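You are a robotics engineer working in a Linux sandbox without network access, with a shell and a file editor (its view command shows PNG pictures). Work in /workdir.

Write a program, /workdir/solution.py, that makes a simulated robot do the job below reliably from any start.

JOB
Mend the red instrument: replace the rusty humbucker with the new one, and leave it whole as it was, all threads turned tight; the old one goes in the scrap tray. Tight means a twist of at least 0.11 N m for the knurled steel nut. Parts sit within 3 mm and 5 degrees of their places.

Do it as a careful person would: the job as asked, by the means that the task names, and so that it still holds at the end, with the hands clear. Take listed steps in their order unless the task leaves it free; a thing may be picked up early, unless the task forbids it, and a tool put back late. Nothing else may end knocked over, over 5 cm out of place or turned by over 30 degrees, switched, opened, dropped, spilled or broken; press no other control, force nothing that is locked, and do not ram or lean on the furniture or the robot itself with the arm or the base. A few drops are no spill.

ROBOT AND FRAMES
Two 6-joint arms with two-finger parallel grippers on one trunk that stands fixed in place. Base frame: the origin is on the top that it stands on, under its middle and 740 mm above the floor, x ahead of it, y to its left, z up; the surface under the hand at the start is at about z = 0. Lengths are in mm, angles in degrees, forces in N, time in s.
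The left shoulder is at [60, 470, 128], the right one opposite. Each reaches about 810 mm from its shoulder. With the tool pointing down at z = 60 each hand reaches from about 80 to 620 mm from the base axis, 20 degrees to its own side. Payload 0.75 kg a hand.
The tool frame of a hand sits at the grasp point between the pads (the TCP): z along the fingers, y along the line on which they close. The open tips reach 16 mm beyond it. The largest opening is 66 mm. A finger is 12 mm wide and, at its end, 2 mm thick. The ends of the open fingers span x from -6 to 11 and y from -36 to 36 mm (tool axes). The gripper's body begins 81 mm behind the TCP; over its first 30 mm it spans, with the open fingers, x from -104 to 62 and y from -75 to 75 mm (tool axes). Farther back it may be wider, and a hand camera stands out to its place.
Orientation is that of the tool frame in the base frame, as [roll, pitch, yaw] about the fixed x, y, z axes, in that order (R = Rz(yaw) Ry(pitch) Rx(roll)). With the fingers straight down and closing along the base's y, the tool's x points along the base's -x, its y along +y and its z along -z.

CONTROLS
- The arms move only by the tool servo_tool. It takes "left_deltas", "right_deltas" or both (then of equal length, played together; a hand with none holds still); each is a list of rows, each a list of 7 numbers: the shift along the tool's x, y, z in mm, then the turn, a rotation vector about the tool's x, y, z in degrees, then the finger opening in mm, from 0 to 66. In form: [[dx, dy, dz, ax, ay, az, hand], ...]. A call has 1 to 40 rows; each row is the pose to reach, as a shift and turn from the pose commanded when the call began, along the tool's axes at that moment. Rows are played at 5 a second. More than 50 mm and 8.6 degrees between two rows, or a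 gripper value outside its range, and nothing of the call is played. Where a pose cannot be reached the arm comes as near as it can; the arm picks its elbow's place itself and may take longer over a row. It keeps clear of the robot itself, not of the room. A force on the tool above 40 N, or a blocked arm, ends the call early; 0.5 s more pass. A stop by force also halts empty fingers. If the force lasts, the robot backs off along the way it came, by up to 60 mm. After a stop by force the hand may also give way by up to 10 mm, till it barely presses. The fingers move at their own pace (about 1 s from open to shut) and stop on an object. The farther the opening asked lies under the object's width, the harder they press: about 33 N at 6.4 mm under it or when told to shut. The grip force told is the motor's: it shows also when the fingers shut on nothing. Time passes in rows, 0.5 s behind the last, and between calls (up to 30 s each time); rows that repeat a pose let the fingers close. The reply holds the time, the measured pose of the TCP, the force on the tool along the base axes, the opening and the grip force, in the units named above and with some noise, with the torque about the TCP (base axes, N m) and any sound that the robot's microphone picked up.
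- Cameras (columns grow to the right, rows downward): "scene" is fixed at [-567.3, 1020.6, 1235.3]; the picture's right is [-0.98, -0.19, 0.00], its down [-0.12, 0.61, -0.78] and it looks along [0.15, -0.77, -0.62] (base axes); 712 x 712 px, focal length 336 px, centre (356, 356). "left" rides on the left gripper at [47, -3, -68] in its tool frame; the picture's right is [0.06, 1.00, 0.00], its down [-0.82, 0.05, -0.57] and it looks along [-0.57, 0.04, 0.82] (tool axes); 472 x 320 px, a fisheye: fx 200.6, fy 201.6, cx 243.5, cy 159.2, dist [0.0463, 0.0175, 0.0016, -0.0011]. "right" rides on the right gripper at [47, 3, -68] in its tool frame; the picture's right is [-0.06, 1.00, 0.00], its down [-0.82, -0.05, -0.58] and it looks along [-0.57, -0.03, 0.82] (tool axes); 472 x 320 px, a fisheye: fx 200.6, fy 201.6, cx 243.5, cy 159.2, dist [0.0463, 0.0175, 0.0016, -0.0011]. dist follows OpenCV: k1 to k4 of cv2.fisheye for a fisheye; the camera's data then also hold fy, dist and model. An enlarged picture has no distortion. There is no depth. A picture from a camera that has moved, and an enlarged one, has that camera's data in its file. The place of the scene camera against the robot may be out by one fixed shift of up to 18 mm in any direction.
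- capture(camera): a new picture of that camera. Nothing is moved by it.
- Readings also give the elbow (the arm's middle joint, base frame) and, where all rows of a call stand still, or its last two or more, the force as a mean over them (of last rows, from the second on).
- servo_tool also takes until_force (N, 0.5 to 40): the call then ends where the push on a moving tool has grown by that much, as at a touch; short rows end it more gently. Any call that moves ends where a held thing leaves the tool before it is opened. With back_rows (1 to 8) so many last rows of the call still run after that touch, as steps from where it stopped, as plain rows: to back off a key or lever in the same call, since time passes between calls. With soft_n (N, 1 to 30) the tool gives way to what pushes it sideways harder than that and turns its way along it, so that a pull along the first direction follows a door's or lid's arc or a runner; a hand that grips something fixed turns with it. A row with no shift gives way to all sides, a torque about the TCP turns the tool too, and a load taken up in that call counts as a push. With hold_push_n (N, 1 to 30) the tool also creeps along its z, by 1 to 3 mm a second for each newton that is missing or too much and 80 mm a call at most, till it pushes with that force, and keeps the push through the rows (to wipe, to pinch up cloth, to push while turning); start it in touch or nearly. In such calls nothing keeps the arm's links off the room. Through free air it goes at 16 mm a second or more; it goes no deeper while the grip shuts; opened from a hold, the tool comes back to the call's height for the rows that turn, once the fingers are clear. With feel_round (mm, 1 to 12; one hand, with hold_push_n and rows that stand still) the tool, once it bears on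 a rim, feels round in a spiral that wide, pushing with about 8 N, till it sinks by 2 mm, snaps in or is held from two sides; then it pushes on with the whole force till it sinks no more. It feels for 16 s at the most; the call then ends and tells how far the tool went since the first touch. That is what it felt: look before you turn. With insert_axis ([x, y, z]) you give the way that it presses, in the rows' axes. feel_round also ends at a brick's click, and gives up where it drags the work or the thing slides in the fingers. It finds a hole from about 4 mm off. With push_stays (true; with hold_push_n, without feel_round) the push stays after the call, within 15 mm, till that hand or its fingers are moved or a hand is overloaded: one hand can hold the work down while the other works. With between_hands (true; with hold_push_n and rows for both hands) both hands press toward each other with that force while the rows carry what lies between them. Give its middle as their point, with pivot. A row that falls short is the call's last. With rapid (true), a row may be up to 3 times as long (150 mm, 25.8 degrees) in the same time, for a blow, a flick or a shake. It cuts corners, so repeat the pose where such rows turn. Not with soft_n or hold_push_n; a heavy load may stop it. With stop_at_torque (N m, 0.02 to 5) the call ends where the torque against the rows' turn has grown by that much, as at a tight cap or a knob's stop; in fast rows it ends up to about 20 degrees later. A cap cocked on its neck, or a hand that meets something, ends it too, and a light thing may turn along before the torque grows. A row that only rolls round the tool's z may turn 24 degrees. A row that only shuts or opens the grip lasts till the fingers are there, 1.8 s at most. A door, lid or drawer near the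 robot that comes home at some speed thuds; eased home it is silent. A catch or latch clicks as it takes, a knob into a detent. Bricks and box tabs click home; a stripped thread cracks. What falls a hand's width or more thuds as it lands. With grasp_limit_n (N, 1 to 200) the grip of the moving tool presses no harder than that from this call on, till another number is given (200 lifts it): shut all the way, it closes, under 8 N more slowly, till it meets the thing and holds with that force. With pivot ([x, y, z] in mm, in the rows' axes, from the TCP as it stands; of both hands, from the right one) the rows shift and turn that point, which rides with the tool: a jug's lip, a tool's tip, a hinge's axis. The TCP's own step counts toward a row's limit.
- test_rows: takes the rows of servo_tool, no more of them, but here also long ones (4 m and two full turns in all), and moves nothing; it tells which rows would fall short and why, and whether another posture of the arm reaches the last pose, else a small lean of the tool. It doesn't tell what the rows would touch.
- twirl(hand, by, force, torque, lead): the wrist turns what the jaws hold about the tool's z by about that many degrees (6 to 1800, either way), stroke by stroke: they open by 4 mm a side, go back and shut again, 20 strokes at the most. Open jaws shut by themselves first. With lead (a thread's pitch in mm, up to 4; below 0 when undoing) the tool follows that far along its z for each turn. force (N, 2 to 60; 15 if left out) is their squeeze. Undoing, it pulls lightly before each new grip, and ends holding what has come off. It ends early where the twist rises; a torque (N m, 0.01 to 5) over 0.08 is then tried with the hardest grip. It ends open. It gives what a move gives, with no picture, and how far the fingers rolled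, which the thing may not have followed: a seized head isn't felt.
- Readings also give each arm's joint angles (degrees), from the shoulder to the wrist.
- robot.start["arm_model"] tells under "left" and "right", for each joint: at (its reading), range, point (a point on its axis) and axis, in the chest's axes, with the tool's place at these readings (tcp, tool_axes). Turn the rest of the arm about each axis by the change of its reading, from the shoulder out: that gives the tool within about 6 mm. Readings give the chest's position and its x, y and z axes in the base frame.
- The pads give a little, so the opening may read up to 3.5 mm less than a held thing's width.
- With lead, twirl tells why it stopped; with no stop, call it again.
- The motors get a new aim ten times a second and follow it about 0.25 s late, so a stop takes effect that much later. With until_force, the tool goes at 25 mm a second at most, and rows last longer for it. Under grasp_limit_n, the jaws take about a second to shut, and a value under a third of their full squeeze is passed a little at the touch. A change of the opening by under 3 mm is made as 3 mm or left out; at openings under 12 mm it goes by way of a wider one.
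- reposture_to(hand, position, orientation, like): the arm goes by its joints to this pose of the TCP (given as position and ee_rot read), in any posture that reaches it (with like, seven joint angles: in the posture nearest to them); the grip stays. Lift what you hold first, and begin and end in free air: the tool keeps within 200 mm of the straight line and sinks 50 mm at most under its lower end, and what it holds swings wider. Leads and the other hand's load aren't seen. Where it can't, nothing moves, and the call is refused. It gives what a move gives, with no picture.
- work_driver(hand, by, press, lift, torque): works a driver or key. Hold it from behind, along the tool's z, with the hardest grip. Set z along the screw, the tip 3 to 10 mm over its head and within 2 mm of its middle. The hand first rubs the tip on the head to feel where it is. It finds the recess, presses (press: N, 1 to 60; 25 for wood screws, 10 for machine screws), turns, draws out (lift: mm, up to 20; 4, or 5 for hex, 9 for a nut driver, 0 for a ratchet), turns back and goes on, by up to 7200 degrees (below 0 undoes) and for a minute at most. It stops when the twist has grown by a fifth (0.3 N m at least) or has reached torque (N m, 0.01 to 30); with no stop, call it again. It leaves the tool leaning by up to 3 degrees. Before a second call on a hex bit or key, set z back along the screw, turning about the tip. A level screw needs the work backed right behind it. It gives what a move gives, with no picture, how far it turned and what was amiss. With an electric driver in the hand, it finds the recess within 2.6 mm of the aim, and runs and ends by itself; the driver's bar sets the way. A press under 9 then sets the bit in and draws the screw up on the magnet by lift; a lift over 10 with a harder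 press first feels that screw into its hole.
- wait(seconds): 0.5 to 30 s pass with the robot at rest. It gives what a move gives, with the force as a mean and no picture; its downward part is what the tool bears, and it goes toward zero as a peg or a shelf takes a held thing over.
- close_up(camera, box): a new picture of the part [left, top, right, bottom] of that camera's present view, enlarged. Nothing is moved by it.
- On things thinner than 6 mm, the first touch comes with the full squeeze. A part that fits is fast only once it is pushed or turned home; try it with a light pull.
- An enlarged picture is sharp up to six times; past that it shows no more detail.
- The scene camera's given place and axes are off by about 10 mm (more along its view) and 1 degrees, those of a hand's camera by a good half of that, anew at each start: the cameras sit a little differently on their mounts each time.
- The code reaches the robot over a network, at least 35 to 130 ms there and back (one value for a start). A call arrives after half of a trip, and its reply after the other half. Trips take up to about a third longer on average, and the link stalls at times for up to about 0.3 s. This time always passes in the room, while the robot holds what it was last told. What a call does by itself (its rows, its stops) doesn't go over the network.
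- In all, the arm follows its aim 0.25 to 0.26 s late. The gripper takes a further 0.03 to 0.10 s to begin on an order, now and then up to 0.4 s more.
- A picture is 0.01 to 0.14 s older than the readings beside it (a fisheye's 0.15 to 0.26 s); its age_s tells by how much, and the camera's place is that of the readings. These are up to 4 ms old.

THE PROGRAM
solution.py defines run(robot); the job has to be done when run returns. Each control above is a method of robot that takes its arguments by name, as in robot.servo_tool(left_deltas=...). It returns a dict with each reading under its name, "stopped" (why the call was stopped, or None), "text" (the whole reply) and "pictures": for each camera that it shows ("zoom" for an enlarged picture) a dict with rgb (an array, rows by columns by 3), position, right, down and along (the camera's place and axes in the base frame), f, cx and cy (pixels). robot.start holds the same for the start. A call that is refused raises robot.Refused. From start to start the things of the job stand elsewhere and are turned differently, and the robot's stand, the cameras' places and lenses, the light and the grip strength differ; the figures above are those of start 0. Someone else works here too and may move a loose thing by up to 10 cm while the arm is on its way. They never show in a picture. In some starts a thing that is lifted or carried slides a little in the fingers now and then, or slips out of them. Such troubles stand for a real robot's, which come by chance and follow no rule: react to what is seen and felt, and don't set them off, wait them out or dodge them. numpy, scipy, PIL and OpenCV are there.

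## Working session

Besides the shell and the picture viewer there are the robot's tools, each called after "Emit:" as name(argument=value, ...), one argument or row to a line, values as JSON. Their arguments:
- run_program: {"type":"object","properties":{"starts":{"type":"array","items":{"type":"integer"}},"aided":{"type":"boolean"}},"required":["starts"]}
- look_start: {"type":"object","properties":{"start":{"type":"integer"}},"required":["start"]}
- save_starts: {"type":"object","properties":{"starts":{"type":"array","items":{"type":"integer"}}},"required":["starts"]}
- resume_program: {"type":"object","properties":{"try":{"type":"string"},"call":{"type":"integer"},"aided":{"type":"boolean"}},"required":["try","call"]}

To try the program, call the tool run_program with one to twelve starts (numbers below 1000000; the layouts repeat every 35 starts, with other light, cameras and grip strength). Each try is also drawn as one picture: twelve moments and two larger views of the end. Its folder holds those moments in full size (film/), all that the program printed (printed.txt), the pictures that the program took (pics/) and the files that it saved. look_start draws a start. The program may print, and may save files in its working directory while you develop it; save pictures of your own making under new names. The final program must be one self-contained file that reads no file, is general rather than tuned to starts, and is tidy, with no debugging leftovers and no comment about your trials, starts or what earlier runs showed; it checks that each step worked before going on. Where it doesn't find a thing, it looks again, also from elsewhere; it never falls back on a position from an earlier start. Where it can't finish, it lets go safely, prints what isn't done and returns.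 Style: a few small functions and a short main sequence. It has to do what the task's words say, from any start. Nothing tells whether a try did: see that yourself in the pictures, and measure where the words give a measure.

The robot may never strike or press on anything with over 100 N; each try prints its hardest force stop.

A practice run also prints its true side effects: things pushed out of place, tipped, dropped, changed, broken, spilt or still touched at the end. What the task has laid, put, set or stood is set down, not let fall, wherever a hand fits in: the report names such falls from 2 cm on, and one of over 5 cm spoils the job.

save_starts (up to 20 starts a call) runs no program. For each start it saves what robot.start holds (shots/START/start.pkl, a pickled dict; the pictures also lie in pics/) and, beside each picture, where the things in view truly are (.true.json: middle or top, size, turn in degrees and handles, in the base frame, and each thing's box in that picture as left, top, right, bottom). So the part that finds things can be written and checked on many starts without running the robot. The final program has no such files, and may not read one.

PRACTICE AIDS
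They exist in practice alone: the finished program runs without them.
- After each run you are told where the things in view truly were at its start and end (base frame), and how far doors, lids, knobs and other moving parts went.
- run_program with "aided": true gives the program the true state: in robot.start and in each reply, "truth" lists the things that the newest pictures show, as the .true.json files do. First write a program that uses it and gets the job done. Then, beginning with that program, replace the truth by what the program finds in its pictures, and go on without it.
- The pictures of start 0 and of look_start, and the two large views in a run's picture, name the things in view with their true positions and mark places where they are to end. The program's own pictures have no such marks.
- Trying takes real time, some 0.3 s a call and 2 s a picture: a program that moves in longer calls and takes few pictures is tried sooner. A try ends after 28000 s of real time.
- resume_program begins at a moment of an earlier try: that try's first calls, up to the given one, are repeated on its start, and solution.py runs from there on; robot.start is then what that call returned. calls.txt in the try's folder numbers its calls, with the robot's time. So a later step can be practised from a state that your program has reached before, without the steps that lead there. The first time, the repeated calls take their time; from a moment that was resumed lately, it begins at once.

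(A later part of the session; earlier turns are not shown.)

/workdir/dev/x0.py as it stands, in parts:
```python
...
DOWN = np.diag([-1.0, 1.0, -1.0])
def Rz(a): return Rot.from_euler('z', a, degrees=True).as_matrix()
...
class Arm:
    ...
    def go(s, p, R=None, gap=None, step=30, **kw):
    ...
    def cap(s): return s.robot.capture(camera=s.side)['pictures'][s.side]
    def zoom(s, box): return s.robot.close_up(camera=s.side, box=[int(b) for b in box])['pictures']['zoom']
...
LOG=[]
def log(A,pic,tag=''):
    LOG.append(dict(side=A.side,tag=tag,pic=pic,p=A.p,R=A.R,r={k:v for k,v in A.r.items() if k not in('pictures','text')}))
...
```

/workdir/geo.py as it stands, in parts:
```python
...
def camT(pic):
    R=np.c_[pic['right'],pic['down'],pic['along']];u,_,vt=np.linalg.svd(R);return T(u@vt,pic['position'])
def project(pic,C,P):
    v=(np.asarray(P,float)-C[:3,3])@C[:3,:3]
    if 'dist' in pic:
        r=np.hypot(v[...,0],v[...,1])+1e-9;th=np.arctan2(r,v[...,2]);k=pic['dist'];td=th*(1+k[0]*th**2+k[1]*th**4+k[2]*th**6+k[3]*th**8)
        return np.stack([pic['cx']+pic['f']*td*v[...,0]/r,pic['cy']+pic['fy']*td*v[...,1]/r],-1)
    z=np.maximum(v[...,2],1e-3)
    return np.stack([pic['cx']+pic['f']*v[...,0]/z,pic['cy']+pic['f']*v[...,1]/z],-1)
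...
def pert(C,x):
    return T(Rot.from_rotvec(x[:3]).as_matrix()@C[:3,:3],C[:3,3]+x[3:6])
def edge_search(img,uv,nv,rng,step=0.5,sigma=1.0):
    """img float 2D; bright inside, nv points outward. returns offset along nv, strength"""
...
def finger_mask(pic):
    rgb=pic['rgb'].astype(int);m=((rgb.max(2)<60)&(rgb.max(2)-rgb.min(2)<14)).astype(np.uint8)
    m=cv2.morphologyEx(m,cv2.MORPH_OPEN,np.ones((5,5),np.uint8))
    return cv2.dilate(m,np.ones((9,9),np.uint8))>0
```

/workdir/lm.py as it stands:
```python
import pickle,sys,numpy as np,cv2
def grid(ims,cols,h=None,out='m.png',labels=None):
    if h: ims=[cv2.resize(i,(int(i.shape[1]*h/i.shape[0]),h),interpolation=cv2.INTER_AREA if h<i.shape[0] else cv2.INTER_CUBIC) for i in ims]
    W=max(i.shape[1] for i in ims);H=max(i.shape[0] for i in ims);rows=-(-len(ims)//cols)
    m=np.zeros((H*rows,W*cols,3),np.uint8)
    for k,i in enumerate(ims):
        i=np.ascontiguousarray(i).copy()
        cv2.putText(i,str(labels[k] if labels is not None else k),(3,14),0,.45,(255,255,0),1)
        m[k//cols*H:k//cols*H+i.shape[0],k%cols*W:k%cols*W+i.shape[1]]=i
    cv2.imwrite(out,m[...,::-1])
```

Emit:
run_program(
  starts=[3],
)

```text
start 3: the program ran to its end; ended at 51 s after 55 calls; force stops 0; side effects: none; picture: runs/008_start3/film.png
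truly, at the start (base frame, mm): new humbucker middle [237.0, -276.0, 14.0], turned 84.0 degrees; scratch plate middle [349.0, 17.0, 58.0], turned -90.0 degrees; knurled steel nut middle [277.0, 65.0, 56.0], turned -90.0 degrees; knurled steel nut middle [270.0, 15.0, 56.0], turned -90.0 degrees; knurled steel nut middle [266.0, -33.0, 56.0], turned -90.0 degrees; dome knob middle [277.0, 65.0, 71.0], turned -90.0 degrees; dome knob middle [270.0, 15.0, 71.0], turned -90.0 degrees; rusty humbucker middle [366.0, -13.0, 50.0], turned -90.0 degrees; scrap tray top [375.0, -360.0, 4.0], turned -89.0 degrees; scrap tray middle [375.0, -360.0, 15.0], turned -89.0 degrees; leaflet middle [620.0, -174.0, 133.0], turned -87.0 degrees; bass tuner middle [202.0, 325.0, 28.0], turned -92.0 degrees
truly, at the end (base frame, mm): new humbucker middle [237.0, -276.0, 14.0], turned 84.0 degrees; scratch plate middle [349.0, 17.0, 58.0], turned -90.0 degrees; knurled steel nut middle [277.0, 65.0, 56.0], turned -90.0 degrees; knurled steel nut middle [266.0, -33.0, 56.0], turned -90.0 degrees; dome knob middle [277.0, 65.0, 71.0], turned -90.0 degrees; dome knob middle [270.0, 15.0, 71.0], turned -90.0 degrees; rusty humbucker middle [366.0, -13.0, 50.0], turned -90.0 degrees; scrap tray top [375.0, -360.0, 4.0], turned -89.0 degrees; bass tuner middle [202.0, 325.0, 28.0], turned -92.0 degrees; bass tuner middle [204.0, 440.0, 28.0], turned -88.0 degrees; bass neck middle [415.0, 566.0, 13.0], turned -90.0 degrees; bass tuner middle [201.0, 555.0, 28.0], turned -94.0 degrees; leaflet middle [620.0, -174.0, 133.0], turned -87.0 degrees; scrap tray middle [375.0, -360.0, 15.0], turned -89.0 degrees
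.0
[0. 1. 0.] moved [-0.5  1.8  3.3] rot [ 0.35 -0.2   0.  ] F [-1.8, -6.3, -3.5] 24.8
[0. 2. 0.] moved [0.4 1.3 3.4] rot [ 0.4  -0.11 -0.  ] F [-2.7, -7.6, -2.4] 25.6
[0. 2. 0.] moved [-0.2  1.8  3.2] rot [ 0.35 -0.2  -0.  ] F [-3.2, -10.4, -1.9] 26.4
[0. 2. 0.] moved [ 0.7  1.7 -0.5] rot [0. 0. 0.] F [-4.5, -9.6, -2.4] 27.3
[0. 2. 0.] moved [-0.8  2.5  1. ] rot [0. 0. 0.] F [-3.7, -10.3, -2.4] 28.1
[-0. -1. -0.] moved [0.1 0.2 0.2] rot [0. 0. 0.] F [-4.1, -7.5, -2.4] 28.9
[-0. -1. -0.] moved [0. 0. 0.] rot [0. 0. 0.] F [-0.3, -0.4, 0.6] 29.7
[-0. -2. -0.] moved [-0.7 -1.5 -4.3] rot [-0.43  0.25 -0.  ] F [4.2, 8.0, 1.6] 30.5
[-0. -2. -0.] moved [-0.8 -1.9 -5.2] rot [-0.48  0.16  0.  ] F [4.1, 11.2, 2.1] 31.3
[-0. -2. -0.] moved [-0.6 -1.6 -2.4] rot [-0.26  0.15  0.  ] F [5.4, 12.4, 1.6] 32.1
[-0. -2. -0.] moved [-0.8 -1.9  0. ] rot [0. 0. 0.] F [5.3, 12.0, 1.4] 32.9
[-0. -2. -0.] moved [-0.4 -2.5 -0.7] rot [0. 0. 0.] F [4.4, 11.8, 1.5] 33.7
[-0. -2. -0.] moved [ 0.1 -1.3  0.6] rot [ 0.09 -0.05 -0.  ] F [4.8, 11.6, 0.5] 34.5
[-0. -2. -0.] moved [ 1.3 -2.6 -0.2] rot [-0.09  0.05  0.  ] F [5.1, 11.7, 0.9] 35.3

[0. 0. 1.] moved [ 0.  -0.1  0.1] rot [ 0.09 -0.05 -0.  ] F [2.2, 4.2, -1.4] 36.1
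[0. 0. 1.] moved [-0.1  0.1  0.7] rot [0. 0. 0.] F [2.8, 8.2, -1.9] 37.0
[0. 0. 1.] moved [ 0.  -0.1  0.2] rot [ 0.09 -0.05  0.  ] F [2.6, 6.8, -1.6] 37.8
[0. 0. 2.] moved [-0.4 -1.3  0.6] rot [-0.48  0.16  0.  ] F [-0.2, -0.3, -3.7] 38.6
[0. 0. 2.] moved [ 0.2 -0.4  1.5] rot [0. 0. 0.] F [-0.5, -0.2, -4.3] 39.4
[0. 0. 2.] moved [ 0.  -0.6  1.2] rot [-0.17  0.1   0.  ] F [-0.1, 0.3, -3.7] 40.2
[0. 0. 2.] moved [0.3 0.9 3.2] rot [ 0.17 -0.1  -0.  ] F [0.2, -0.7, -3.0] 41.0
[-0. -0. -1.] moved [0.1 0.1 0.4] rot [ 0.09 -0.05 -0.  ] F [-0.5, 0.6, -2.5] 41.8
[-0. -0. -1.] moved [ 0.  -0.3  0.5] rot [0. 0. 0.] F [2.2, 4.8, -1.6] 42.6
[-0. -0. -2.] moved [0.2 0.4 0.3] rot [ 0.14  0.04 -0.  ] F [0.6, 2.0, -1.2] 43.4
[-0. -0. -2.] moved [0.5 1.3 0. ] rot [ 0.35 -0.2  -0.  ] F [2.6, 7.5, 0.8] 44.2
[-0. -0. -2.] moved [ 0.5  0.7 -0.6] rot [ 0.17 -0.1   0.  ] F [3.4, 9.3, 1.3] 45.0
[-0. -0. -2.] moved [ 0.1  0.  -1.8] rot [ 0.09 -0.05 -0.  ] F [3.3, 7.3, 1.9] 45.8
[-0. -0. -2.] moved [-0.3 -0.6 -3. ] rot [-0.09  0.05  0.  ] F [3.6, 9.0, 1.7] 46.6
[-0. -0. -2.] moved [-0.3 -0.7 -1.6] rot [-0.09  0.05 -0.  ] F [3.0, 7.7, 1.1] 47.4
[-0. -0. -2.] moved [ 0.4  0.4 -1.1] rot [ 0.17 -0.1   0.  ] F [3.1, 8.0, 0.7] 48.2

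[0, 0, 0] moved [-0.1 -0.2 -0.1] rot [0. 0. 0.] F [2.8, 6.3, 1.1] 51.0
```

```bash
cd /workdir; cat runs/008_start3/printed.txt | head -45
```

```text
left go [300 330 260] -> [303.4 328.8 259.3] [-179.3, -0.2, 179.9] F [4.8, -3.2, 2.4] gap 66.0 None
right go [ 330 -200  200] -> [ 329.9 -199.9  203.6] [179.8, 0.4, 180.0] F [0.8, 0.8, 2.2] gap 66.0 None
right go [270  15 120] -> [270.   12.7 115.6] [-179.8, -0.3, -120.4] F [-4.1, -10.4, -2.1] gap 66.0 None
[0, 0, 0] moved [ 0.1  0.1 -0.2] rot [0. 0. 0.] F [-4.5, -8.9, -1.9] 7.8
[0, 0, 0] moved [0.  0.1 0.1] rot [0. 0. 0.] F [-3.3, -7.7, -0.7] 8.6
[0, 0, 0] moved [0.1 0.1 0. ] rot [0. 0. 0.] F [-3.4, -7.9, -1.7] 9.4
[1. 0. 0.] moved [ 0.   0.  -0.2] rot [0. 0. 0.] F [-4.2, -9.3, -2.5] 10.2
[1. 0. 0.] moved [0.3 0.7 0.2] rot [-0.  -0.   0.1] F [-4.2, -9.7, -2.0] 11.0
[1. 0. 0.] moved [0.5 0.7 0.5] rot [ 0.09 -0.05  0.  ] F [-3.5, -9.6, -3.1] 11.8
[2. 0. 0.] moved [ 2.6  0.1 -0.2] rot [-0.09  0.05 -0.  ] F [-4.9, -10.6, -1.5] 12.6
[2. 0. 0.] moved [ 2.1 -0.5  0.1] rot [0. 0. 0.] F [-3.6, -9.4, -2.5] 13.5
[2. 0. 0.] moved [1.6 0.  0.4] rot [ 0.09 -0.05  0.  ] F [-3.6, -8.3, -1.0] 14.3
[2. 0. 0.] moved [ 2.2  0.5 -0.6] rot [0. 0. 0.] F [-3.9, -8.9, -1.9] 15.1
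[-1. -0. -0.] moved [ 0.1 -0.1  0. ] rot [0. 0. 0.] F [-1.2, -2.1, 0.5] 15.9
[-1. -0. -0.] moved [ 0.   0.1 -0.1] rot [0. 0. 0.] F [-1.5, -2.1, -0.7] 16.7
[-2. -0. -0.] moved [-1.2 -0.3 -1.8] rot [-0.31  0.07  0.  ] F [3.4, 5.4, 2.0] 17.6
[-2. -0. -0.] moved [-1.6  0.5 -0.8] rot [0. 0. 0.] F [2.7, 5.7, 1.4] 18.4
[-2. -0. -0.] moved [-1.8 -0.6 -2.4] rot [-0.26  0.15  0.1 ] F [3.7, 7.5, 2.1] 19.2
[-2. -0. -0.] moved [-1.7  0.1 -1.3] rot [-0.09  0.05 -0.  ] F [3.6, 5.9, 1.1] 20.0
[-2. -0. -0.] moved [-1.2  0.1 -0.6] rot [-0.17  0.1   0.1 ] F [4.7, 8.3, 2.8] 20.8
[-2. -0. -0.] moved [-2.4  0.2 -1. ] rot [-0.22  0.01  0.1 ] F [4.7, 9.2, 0.7] 21.6
[-2. -0. -0.] moved [-2.3 -0.6 -2.6] rot [-0.26  0.15  0.  ] F [4.9, 9.8, 0.7] 22.4

[0. 1. 0.] moved [-0.5  0.3  0.2] rot [ 0.  -0.  -0.1] F [0.9, 0.8, -2.8] 23.2
[0. 1. 0.] moved [0.  0.  0.2] rot [0. 0. 0.] F [0.2, 0.6, -1.8] 24.0
[0. 1. 0.] moved [-0.5  1.8  3.3] rot [ 0.35 -0.2   0.  ] F [-1.8, -6.3, -3.5] 24.8
[0. 2. 0.] moved [0.4 1.3 3.4] rot [ 0.4  -0.11 -0.  ] F [-2.7, -7.6, -2.4] 25.6
[0. 2. 0.] moved [-0.2  1.8  3.2] rot [ 0.35 -0.2  -0.  ] F [-3.2, -10.4, -1.9] 26.4
[0. 2. 0.] moved [ 0.7  1.7 -0.5] rot [0. 0. 0.] F [-4.5, -9.6, -2.4] 27.3
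[0. 2. 0.] moved [-0.8  2.5  1. ] rot [0. 0. 0.] F [-3.7, -10.3, -2.4] 28.1
[-0. -1. -0.] moved [0.1 0.2 0.2] rot [0. 0. 0.] F [-4.1, -7.5, -2.4] 28.9
[-0. -1. -0.] moved [0. 0. 0.] rot [0. 0. 0.] F [-0.3, -0.4, 0.6] 29.7
[-0. -2. -0.] moved [-0.7 -1.5 -4.3] rot [-0.43  0.25 -0.  ] F [4.2, 8.0, 1.6] 30.5
[-0. -2. -0.] moved [-0.8 -1.9 -5.2] rot [-0.48  0.16  0.  ] F [4.1, 11.2, 2.1] 31.3
[-0. -2. -0.] moved [-0.6 -1.6 -2.4] rot [-0.26  0.15  0.  ] F [5.4, 12.4, 1.6] 32.1
[-0. -2. -0.] moved [-0.8 -1.9  0. ] rot [0. 0. 0.] F [5.3, 12.0, 1.4] 32.9
[-0. -2. -0.] moved [-0.4 -2.5 -0.7] rot [0. 0. 0.] F [4.4, 11.8, 1.5] 33.7
[-0. -2. -0.] moved [ 0.1 -1.3  0.6] rot [ 0.09 -0.05 -0.  ] F [4.8, 11.6, 0.5] 34.5
[-0. -2. -0.] moved [ 1.3 -2.6 -0.2] rot [-0.09  0.05  0.  ] F [5.1, 11.7, 0.9] 35.3

[0. 0. 1.] moved [ 0.  -0.1  0.1] rot [ 0.09 -0.05 -0.  ] F [2.2, 4.2, -1.4] 36.1
[0. 0. 1.] moved [-0.1  0.1  0.7] rot [0. 0. 0.] F [2.8, 8.2, -1.9] 37.0
[0. 0. 1.] moved [ 0.  -0.1  0.2] rot [ 0.09 -0.05  0.  ] F [2.6, 6.8, -1.6] 37.8
[0. 0. 2.] moved [-0.4 -1.3  0.6] rot [-0.48  0.16  0.  ] F [-0.2, -0.3, -3.7] 38.6
[0. 0. 2.] moved [ 0.2 -0.4  1.5] rot [0. 0. 0.] F [-0.5, -0.2, -4.3] 39.4
```

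```bash
cd /workdir; cat >> dev/x0.py <<'E'
def T(R,p):
    M=np.eye(4);M[:3,:3]=R;M[:3,3]=p;return M
class Kin:
    def __init__(s,start,side):
        m=start['arm_model'][side];j=[0,1,3,4,5,6]
        s.at=np.array(m['at'])[j];s.pt=np.array(m['point'])[j]+[0,0,128];s.ax=np.array(m['axis'])[j];s.ax/=np.linalg.norm(s.ax,axis=1)[:,None]
        s.T0=T(Rot.from_matrix(np.array(m['tool_axes']).T).as_matrix(),np.array(m['tcp'])+[0,0,128])
    def fk(s,q):
        M=np.eye(4);A=[];P=[]
        for a,p,d in zip(s.ax,s.pt,q-s.at):
            A.append(M[:3,:3]@a);P.append(M[:3,:3]@p+M[:3,3])
            R=Rot.from_rotvec(a*d,degrees=True).as_matrix();M=M@T(R,p-R@p)
        M=M@s.T0;A=np.array(A)
        return M,np.r_[np.radians(np.cross(A,M[:3,3]-np.array(P))).T,A.T]
    def ik(s,M,q):
        q=np.array(q,float)
        for _ in range(20):
            F,J=s.fk(q);e=np.r_[M[:3,3]-F[:3,3],Rot.from_matrix(M[:3,:3]@F[:3,:3].T).as_rotvec(degrees=True)]
            d=np.linalg.solve(J,e);q+=d/max(1,abs(d).max()/15)
            if abs(d).max()<1e-4:break
        return q
E
cat dev/x0.py > solution.py; cat >> solution.py <<'E'
def run(robot):
    out={}
    for side,yaw in(('right',45),('left',-45)):
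        A=Arm(robot,side);K=Kin(robot.start,side);cmd=T(A.R,A.p);rec=[]
        def send(M,tag,pic=False):
            nonlocal cmd
            D=np.linalg.inv(cmd)@M;d=D[:3,3];w=Rot.from_matrix(D[:3,:3]).as_rotvec(degrees=True)
            n=int(max(np.ceil(np.linalg.norm(d)/30),np.ceil(np.linalg.norm(w)/7),1))
            rows=[[*map(float,d*k/n),*map(float,w*k/n),66.] for k in range(1,n+1)]
            A.r=robot.servo_tool(**{side+'_deltas':rows+rows[-1:]});cmd=M
            rec.append(dict(tag=tag,cmd=M,meas=T(A.R,A.p),q=np.array(A.r[side+'_joint angles'])[[0,1,3,4,5,6]],F=A.r[side+'_ft_force'],Tq=A.r[side+'_wrist_torque'],pic=A.zoom([120,0,360,200]) if pic else None))
        if side=='right':
            Arm(robot,'left').go([300,330,260], DOWN)
        else:
            cmd=lcmd
            A.r=robot.wait(seconds=.5)
        if side=='right':
            s0=robot.start;L0=T(Rot.from_euler('xyz',s0['left_ee_rot'],degrees=True).as_matrix(),s0['left_position']);lcmd=T(DOWN,[300,330,260])
        send(T(Rz(yaw)@DOWN,[310,10,200]),'big')
        send(T(Rz(yaw)@DOWN,[310,10,125]),'big',True)
        q0=K.ik(cmd,rec[-1]['q'])
        rng=np.random.default_rng(1)
        amp=np.array([.15,.25,.25,.3,.3,.3])
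        for i in range(48):
            ph=(i+np.array([0,3,6,9,12,15]))%24;tri=np.where(ph<12,ph-6,18-ph)
            send(K.fk(q0+amp*tri)[0],'tri',i%2==0)
        send(T(DOWN,[300,330*(1 if side=='left' else -1),260]),'big')
        out[side]=rec
    pickle.dump((out,{k:v for k,v in robot.start.items() if k!='pictures'}),open('log.pkl','wb'))
E
```

```text
(no output)
```

Emit:
run_program(
  starts=[3,14],
)

```text
start 3: the program ran to its end; ended at 121 s after 154 calls; force stops 0; side effects: none; picture: runs/009_start3/film.png
truly, at the start (base frame, mm): new humbucker middle [237.0, -276.0, 14.0], turned 84.0 degrees; scratch plate middle [349.0, 17.0, 58.0], turned -90.0 degrees; knurled steel nut middle [277.0, 65.0, 56.0], turned -90.0 degrees; knurled steel nut middle [270.0, 15.0, 56.0], turned -90.0 degrees; knurled steel nut middle [266.0, -33.0, 56.0], turned -90.0 degrees; dome knob middle [277.0, 65.0, 71.0], turned -90.0 degrees; dome knob middle [270.0, 15.0, 71.0], turned -90.0 degrees; rusty humbucker middle [366.0, -13.0, 50.0], turned -90.0 degrees; scrap tray top [375.0, -360.0, 4.0], turned -89.0 degrees; scrap tray middle [375.0, -360.0, 15.0], turned -89.0 degrees; leaflet middle [620.0, -174.0, 133.0], turned -87.0 degrees; bass tuner middle [202.0, 325.0, 28.0], turned -92.0 degrees
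truly, at the end (base frame, mm): new humbucker middle [237.0, -276.0, 14.0], turned 84.0 degrees; scratch plate middle [349.0, 17.0, 58.0], turned -90.0 degrees; knurled steel nut middle [277.0, 65.0, 56.0], turned -90.0 degrees; knurled steel nut middle [270.0, 15.0, 56.0], turned -90.0 degrees; knurled steel nut middle [266.0, -33.0, 56.0], turned -90.0 degrees; dome knob middle [277.0, 65.0, 71.0], turned -90.0 degrees; dome knob middle [270.0, 15.0, 71.0], turned -90.0 degrees; rusty humbucker middle [366.0, -13.0, 50.0], turned -90.0 degrees; scrap tray top [375.0, -360.0, 4.0], turned -89.0 degrees; bass tuner middle [202.0, 325.0, 28.0], turned -92.0 degrees; scrap tray middle [375.0, -360.0, 15.0], turned -89.0 degrees; bass tuner middle [204.0, 440.0, 28.0], turned -88.0 degrees; bass neck middle [415.0, 566.0, 13.0], turned -90.0 degrees; bass tuner middle [201.0, 555.0, 28.0], turned -94.0 degrees; folded teal t-shirt middle [324.0, -648.0, 31.0], turned -89.0 degrees; leaflet middle [620.0, -174.0, 133.0], turned -87.0 degrees
left go [300 330 260] -> [303.4 328.8 259.3] [-179.3, -0.2, 179.9] F [4.8, -3.2, 2.4] gap 66.0 None

start 14: the program ran to its end; ended at 116 s after 154 calls; force stops 0; side effects: none; picture: runs/009_start14/film.png
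truly, at the start (base frame, mm): new humbucker middle [197.0, -245.0, 14.0], turned -88.0 degrees; scratch plate middle [349.0, 17.0, 58.0], turned -90.0 degrees; knurled steel nut middle [277.0, 65.0, 56.0], turned -90.0 degrees; knurled steel nut middle [270.0, 15.0, 56.0], turned -90.0 degrees; knurled steel nut middle [266.0, -33.0, 56.0], turned -90.0 degrees; dome knob middle [277.0, 65.0, 71.0], turned -90.0 degrees; dome knob middle [270.0, 15.0, 71.0], turned -90.0 degrees; rusty humbucker middle [366.0, -13.0, 50.0], turned -90.0 degrees; scrap tray top [368.0, -344.0, 4.0], turned -68.0 degrees; scrap tray middle [368.0, -344.0, 15.0], turned -68.0 degrees; leaflet middle [628.0, -214.0, 133.0], turned -92.0 degrees; bass tuner middle [202.0, 325.0, 28.0], turned -92.0 degrees; folded teal t-shirt middle [324.0, -648.0, 31.0], turned -89.0 degrees; folded teal t-shirt middle [327.0, -644.0, 10.0], turned -91.0 degrees
truly, at the end (base frame, mm): new humbucker middle [197.0, -245.0, 14.0], turned -88.0 degrees; scratch plate middle [349.0, 17.0, 58.0], turned -90.0 degrees; knurled steel nut middle [277.0, 65.0, 56.0], turned -90.0 degrees; knurled steel nut middle [270.0, 15.0, 56.0], turned -90.0 degrees; knurled steel nut middle [266.0, -33.0, 56.0], turned -90.0 degrees; dome knob middle [277.0, 65.0, 71.0], turned -90.0 degrees; dome knob middle [270.0, 15.0, 71.0], turned -90.0 degrees; rusty humbucker middle [366.0, -13.0, 50.0], turned -90.0 degrees; scrap tray top [368.0, -344.0, 4.0], turned -68.0 degrees; bass tuner middle [202.0, 325.0, 28.0], turned -92.0 degrees; scrap tray middle [368.0, -344.0, 15.0], turned -68.0 degrees; bass tuner middle [204.0, 440.0, 28.0], turned -88.0 degrees; bass neck middle [415.0, 566.0, 13.0], turned -90.0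 degrees; bass tuner middle [201.0, 555.0, 28.0], turned -94.0 degrees; folded teal t-shirt middle [324.0, -648.0, 31.0], turned -89.0 degrees; leaflet middle [628.0, -214.0, 133.0], turned -92.0 degrees
left go [300 330 260] -> [302.5 327.6 259.4] [-179.3, -0.1, -179.8] F [4.8, -3.3, 2.0] gap 66.0 None
```

```bash
cd /workdir; cat > k1.py <<'E'
from geo import *
import sys;sys.path.insert(0,'dev')
from x0 import Kin
def plot(series,out,W=420,H=150,cols=4):
    ims=[]
    for name,ys in series:
        im=np.full((H,W,3),30,np.uint8);lo=min(np.min(y) for y in ys);hi=max(np.max(y) for y in ys)+1e-6
        for y,c in zip(ys,[(255,80,80),(80,255,80),(120,160,255)]):
            pts=np.c_[np.linspace(5,W-5,len(y)),H-5-(np.array(y)-lo)/(hi-lo)*(H-25)].astype(np.int32);cv2.polylines(im,[pts],False,c,1,cv2.LINE_AA)
        ims.append((im,f'{name} [{lo:.2f},{hi:.2f}]'))
    grid([i for i,_ in ims],cols,out=out,labels=[n for _,n in ims])
if __name__=='__main__':
  S=[]
  for run in('009_start3','009_start14'):
    out,start=pickle.load(open(f'runs/{run}/log.pkl','rb'))
    for side in('right','left'):
        K=Kin(start,side);rec=out[side][1:-1]
        qc=np.array([K.ik(r['cmd'],r['q']) for r in rec]);qm=np.array([K.ik(r['meas'],r['q']) for r in rec]);qr=np.array([r['q'] for r in rec])
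        print(side,'ik-read',(qm-qr).mean(0),(qm-qr).std(0),'lag',(qc-qm).min(0),(qc-qm).max(0))
        S.append([(f'{side} j{j}',[qc[:,j]-qc[0,j],qm[:,j]-qc[0,j]]) for j in range(6)])
  plot([S[c][j] for j in range(6) for c in range(4)],'m.png',W=330,H=130)
E
python3 k1.py
```

```text
right ik-read [ 0.01  0.   -0.   -0.    0.01  0.01] [0.04 0.05 0.09 0.05 0.06 0.04] lag [-0.2  -1.15 -1.84  0.   -0.4  -0.72] [ 0.39  1.08 -0.02  0.8   0.89  0.12]
left ik-read [-0.    0.02 -0.03  0.    0.01 -0.  ] [0.03 0.05 0.08 0.04 0.06 0.05] lag [-0.19 -1.27 -0.9  -0.45 -0.75 -0.41] [0.29 0.83 0.54 0.29 0.62 0.5 ]
right ik-read [-0.   -0.01  0.02 -0.   -0.01 -0.01] [0.03 0.05 0.08 0.04 0.07 0.04] lag [-0.15 -0.99 -2.84  0.09  0.03 -1.02] [ 0.55  1.49 -0.61  1.01  1.34 -0.03]
left ik-read [ 0.    0.01  0.01 -0.01 -0.02  0.01] [0.03 0.04 0.07 0.04 0.06 0.04] lag [-0.19 -1.41 -0.85 -0.31 -0.59 -0.51] [0.29 0.61 0.46 0.26 0.69 0.61]
```

View /workdir/m.png

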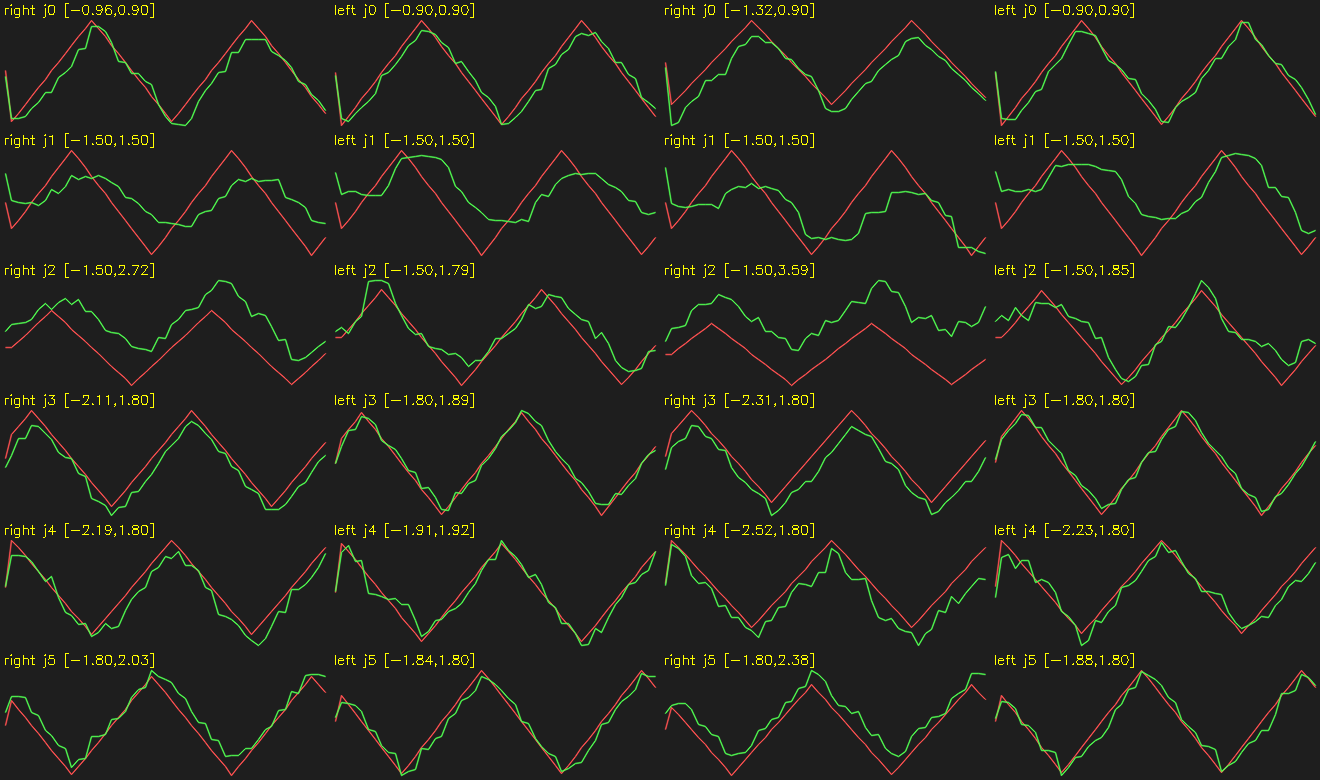

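```bash
cd /workdir; cat >> geo.py <<'E'
def normals(P):
    t=np.roll(P,-1,0)-np.roll(P,1,0);t/=np.linalg.norm(t,axis=1)[:,None];return np.c_[t[:,1],-t[:,0]],t
def meas_plate(pic,C,P,rng):
    n,t=normals(P);X=np.c_[P,np.full(len(P),52.)]
    uv=project(pic,C,X);tv=project(pic,C,X+np.c_[t,0*t[:,0]]*.1)-uv;tv/=np.linalg.norm(tv,axis=1)[:,None]+1e-12
    nv=np.c_[tv[:,1],-tv[:,0]];sg=np.sign(((project(pic,C,X+np.c_[n,0*t[:,0]]*.1)-uv)*nv).sum(1));nv*=sg[:,None]
    H,W=pic['rgb'].shape[:2]
    ok=(uv>4).all(1)&(uv<[W-5,H-5]).all(1)
    if 'g' not in pic: pic['g']=pic['rgb'][...,1].astype(float);pic['fm']=finger_mask(pic)
    o,s,a,b=edge_search(pic['g'],uv,nv,rng)
    q=uv+nv*o[:,None];qi=np.clip(q.round().astype(int),0,[W-1,H-1])
    ok&=(s>8)&(a>80)&(b<0.6*a)&~pic['fm'][qi[:,1],qi[:,0]]
    return np.nonzero(ok)[0],q[ok],nv[ok]
def fit_plate(pic,C,P,rngs):
    C0=C
    for rng in rngs:
        i,q,nv=meas_plate(pic,C,P,rng);X=np.c_[P[i],np.full(len(i),52.)]
        def f(x):
            D=pert(C,x)
            return ((project(pic,D,X)-q)*nv).sum(1)
        x=np.zeros(6)
        for _ in range(6):
            r=f(x);J=np.array([(f(x+e*1e-5)-r)/1e-5 for e in np.eye(6)]).T
            s=rng/6;W=1/(1+(r/s)**2)/(s*4)**2
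            D=pert(C,x);d=np.r_[Rot.from_matrix(D[:3,:3]@C0[:3,:3].T).as_rotvec(),D[:3,3]-C0[:3,3]];Pi=np.diag([1/.04**2]*3+[1/8**2]*3)
            x-=np.linalg.solve(J.T@(J*W[:,None])+Pi,J.T@(W*r)+Pi@d)
        C=pert(C,x)
    return C,np.median(abs(r)),len(i)
E
cat > k2.py <<'E'
from k1 import *
P,_=pickle.load(open('ba3.pkl','rb'))
S=[]
for run in('009_start3','009_start14'):
    out,start=pickle.load(open(f'runs/{run}/log.pkl','rb'))
    for side in('right','left'):
        rec=[r for r in out[side] if r['pic']];E=np.eye(4);res=[]
        for k,r in enumerate(rec):
            C0=camT(r['pic']);C,e,n=fit_plate(r['pic'],E@C0,P,[40,30,20,12,8,5,3,2] if k==0 else [12,6,3,2]);E=C@np.linalg.inv(C0)
            res.append(np.r_[(E@r['meas'])[:3,3]-r['meas'][:3,3],Rot.from_matrix(E[:3,:3]).as_rotvec(degrees=True),e,n])
        res=np.array(res);print(run,side,res.mean(0),res.std(0));S.append([(f'{side} {n}',[res[:,j]]) for j,n in enumerate('x y z rx ry rz'.split())])
plot([S[c][j] for j in range(6) for c in range(4)],'m.png',W=300,H=100)
E
python3 k2.py
```

```text
009_start3 right [  1.83  -2.66  -2.56   4.67   1.89  -1.87   0.42 233.84] [0.25 0.74 0.5  0.41 0.13 0.09 0.09 3.62]
009_start3 left [ -1.82   6.    -3.51  -1.73   4.13   3.76   0.05 213.16] [ 0.2   0.25  0.52  0.04  0.05  0.09  0.01 22.31]
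009_start14 right [  5.17  -3.74  -4.46   2.13   1.34  -3.15   0.47 225.24] [0.55 0.61 0.43 0.29 0.39 0.12 0.09 5.35]
009_start14 left [  2.97   6.62   4.86   0.95   2.3   -4.     0.05 223.08] [ 0.17  0.23  0.4   0.13  0.08  0.04  0.01 19.7 ]
```

View /workdir/m.png

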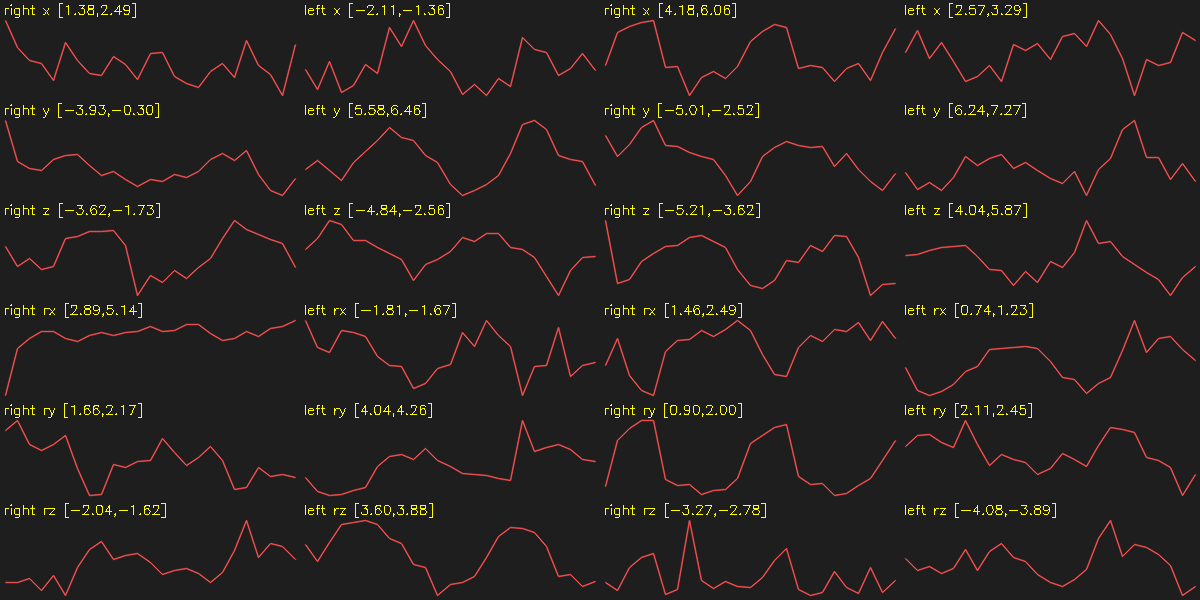

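```bash
cd /workdir; cat > k3.py <<'E'
from k1 import *
P,_=pickle.load(open('ba3.pkl','rb'))
ims=[]
for run in('009_start3','009_start14'):
    out,start=pickle.load(open(f'runs/{run}/log.pkl','rb'))
    r=[r for r in out['right'] if r['pic']][3]
    C,e,n=fit_plate(r['pic'],camT(r['pic']),P,[40,30,20,12,8,5,3,2,2,2]);print(e)
    im=r['pic']['rgb'].copy()
    i,q,nv=meas_plate(r['pic'],C,P,4);uv=project(r['pic'],C,np.c_[P[i],np.full(len(i),52.)])
    for a,b in zip(uv,q): cv2.line(im,tuple(a.round().astype(int)),tuple((a+(b-a)*10).round().astype(int)),(0,0,255),1)
    ims.append(im)
grid(ims,2)
E
python3 k3.py
```

```text
0.2449996164178606
0.5168577253019508
```

View /workdir/m.png

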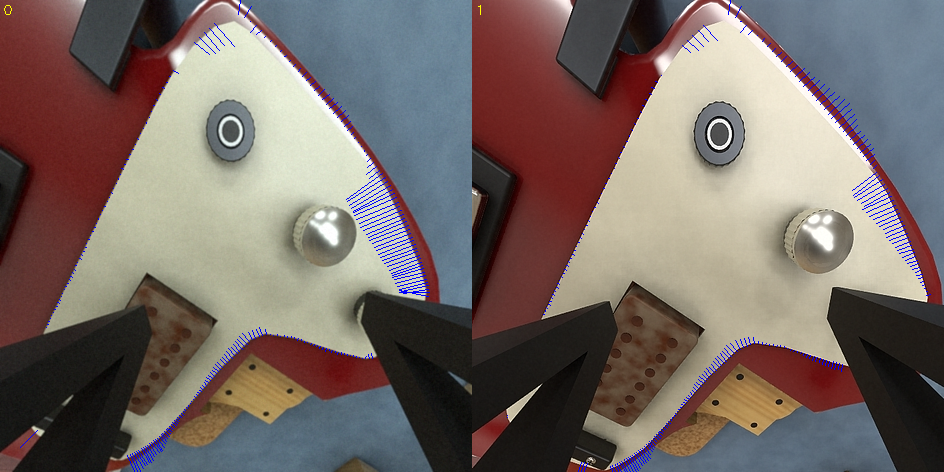

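```bash
cd /workdir; cat dev/x0.py > solution.py; cat >> solution.py <<'E'
def run(robot):
    import io, contextlib
    L = Arm(robot,'left'); R = Arm(robot,'right')
    with contextlib.redirect_stdout(io.StringIO()):
      L.go([300,330,260], DOWN); R.go([300,-300,260], DOWN)
      for A,sg in((R,-1),(L,1)):
        A.go([320,10,260], DOWN)
        log(A,A.cap(),'high')
        A.go([335,10,165], DOWN); A.go([335,10,165], DOWN)
        for yaw in(-90,-60,-30,0,30,60,90):
            n=4 if yaw==-90 else 2; a=-90 if yaw==-90 else 30
            A.r=robot.servo_tool(**{A.side+'_deltas':[[0,0,0,0,0,a*min(k+1,n)/n,66] for k in range(n+2)]})
            log(A,A.zoom([110,0,370,200]),'roll')
        A.go([330,0,150], DOWN)
        A.go([290,0,110], DOWN)
        log(A,A.cap(),'low')
        A.go([200,120,170], DOWN) if sg>0 else A.go([230,-330,200], DOWN)
        for g in (66,40,14):
            A.go(A.p,gap=g); A.r=robot.wait(seconds=1); log(A,A.zoom([243-50-g,135-45-g*.7,243+50+g,135+55+g*.7]),'gapz')
        A.go([300,330*sg,260], DOWN,gap=66)
    pickle.dump((LOG,robot.start),open('log.pkl','wb'))
E
```

```text
(no output)
```

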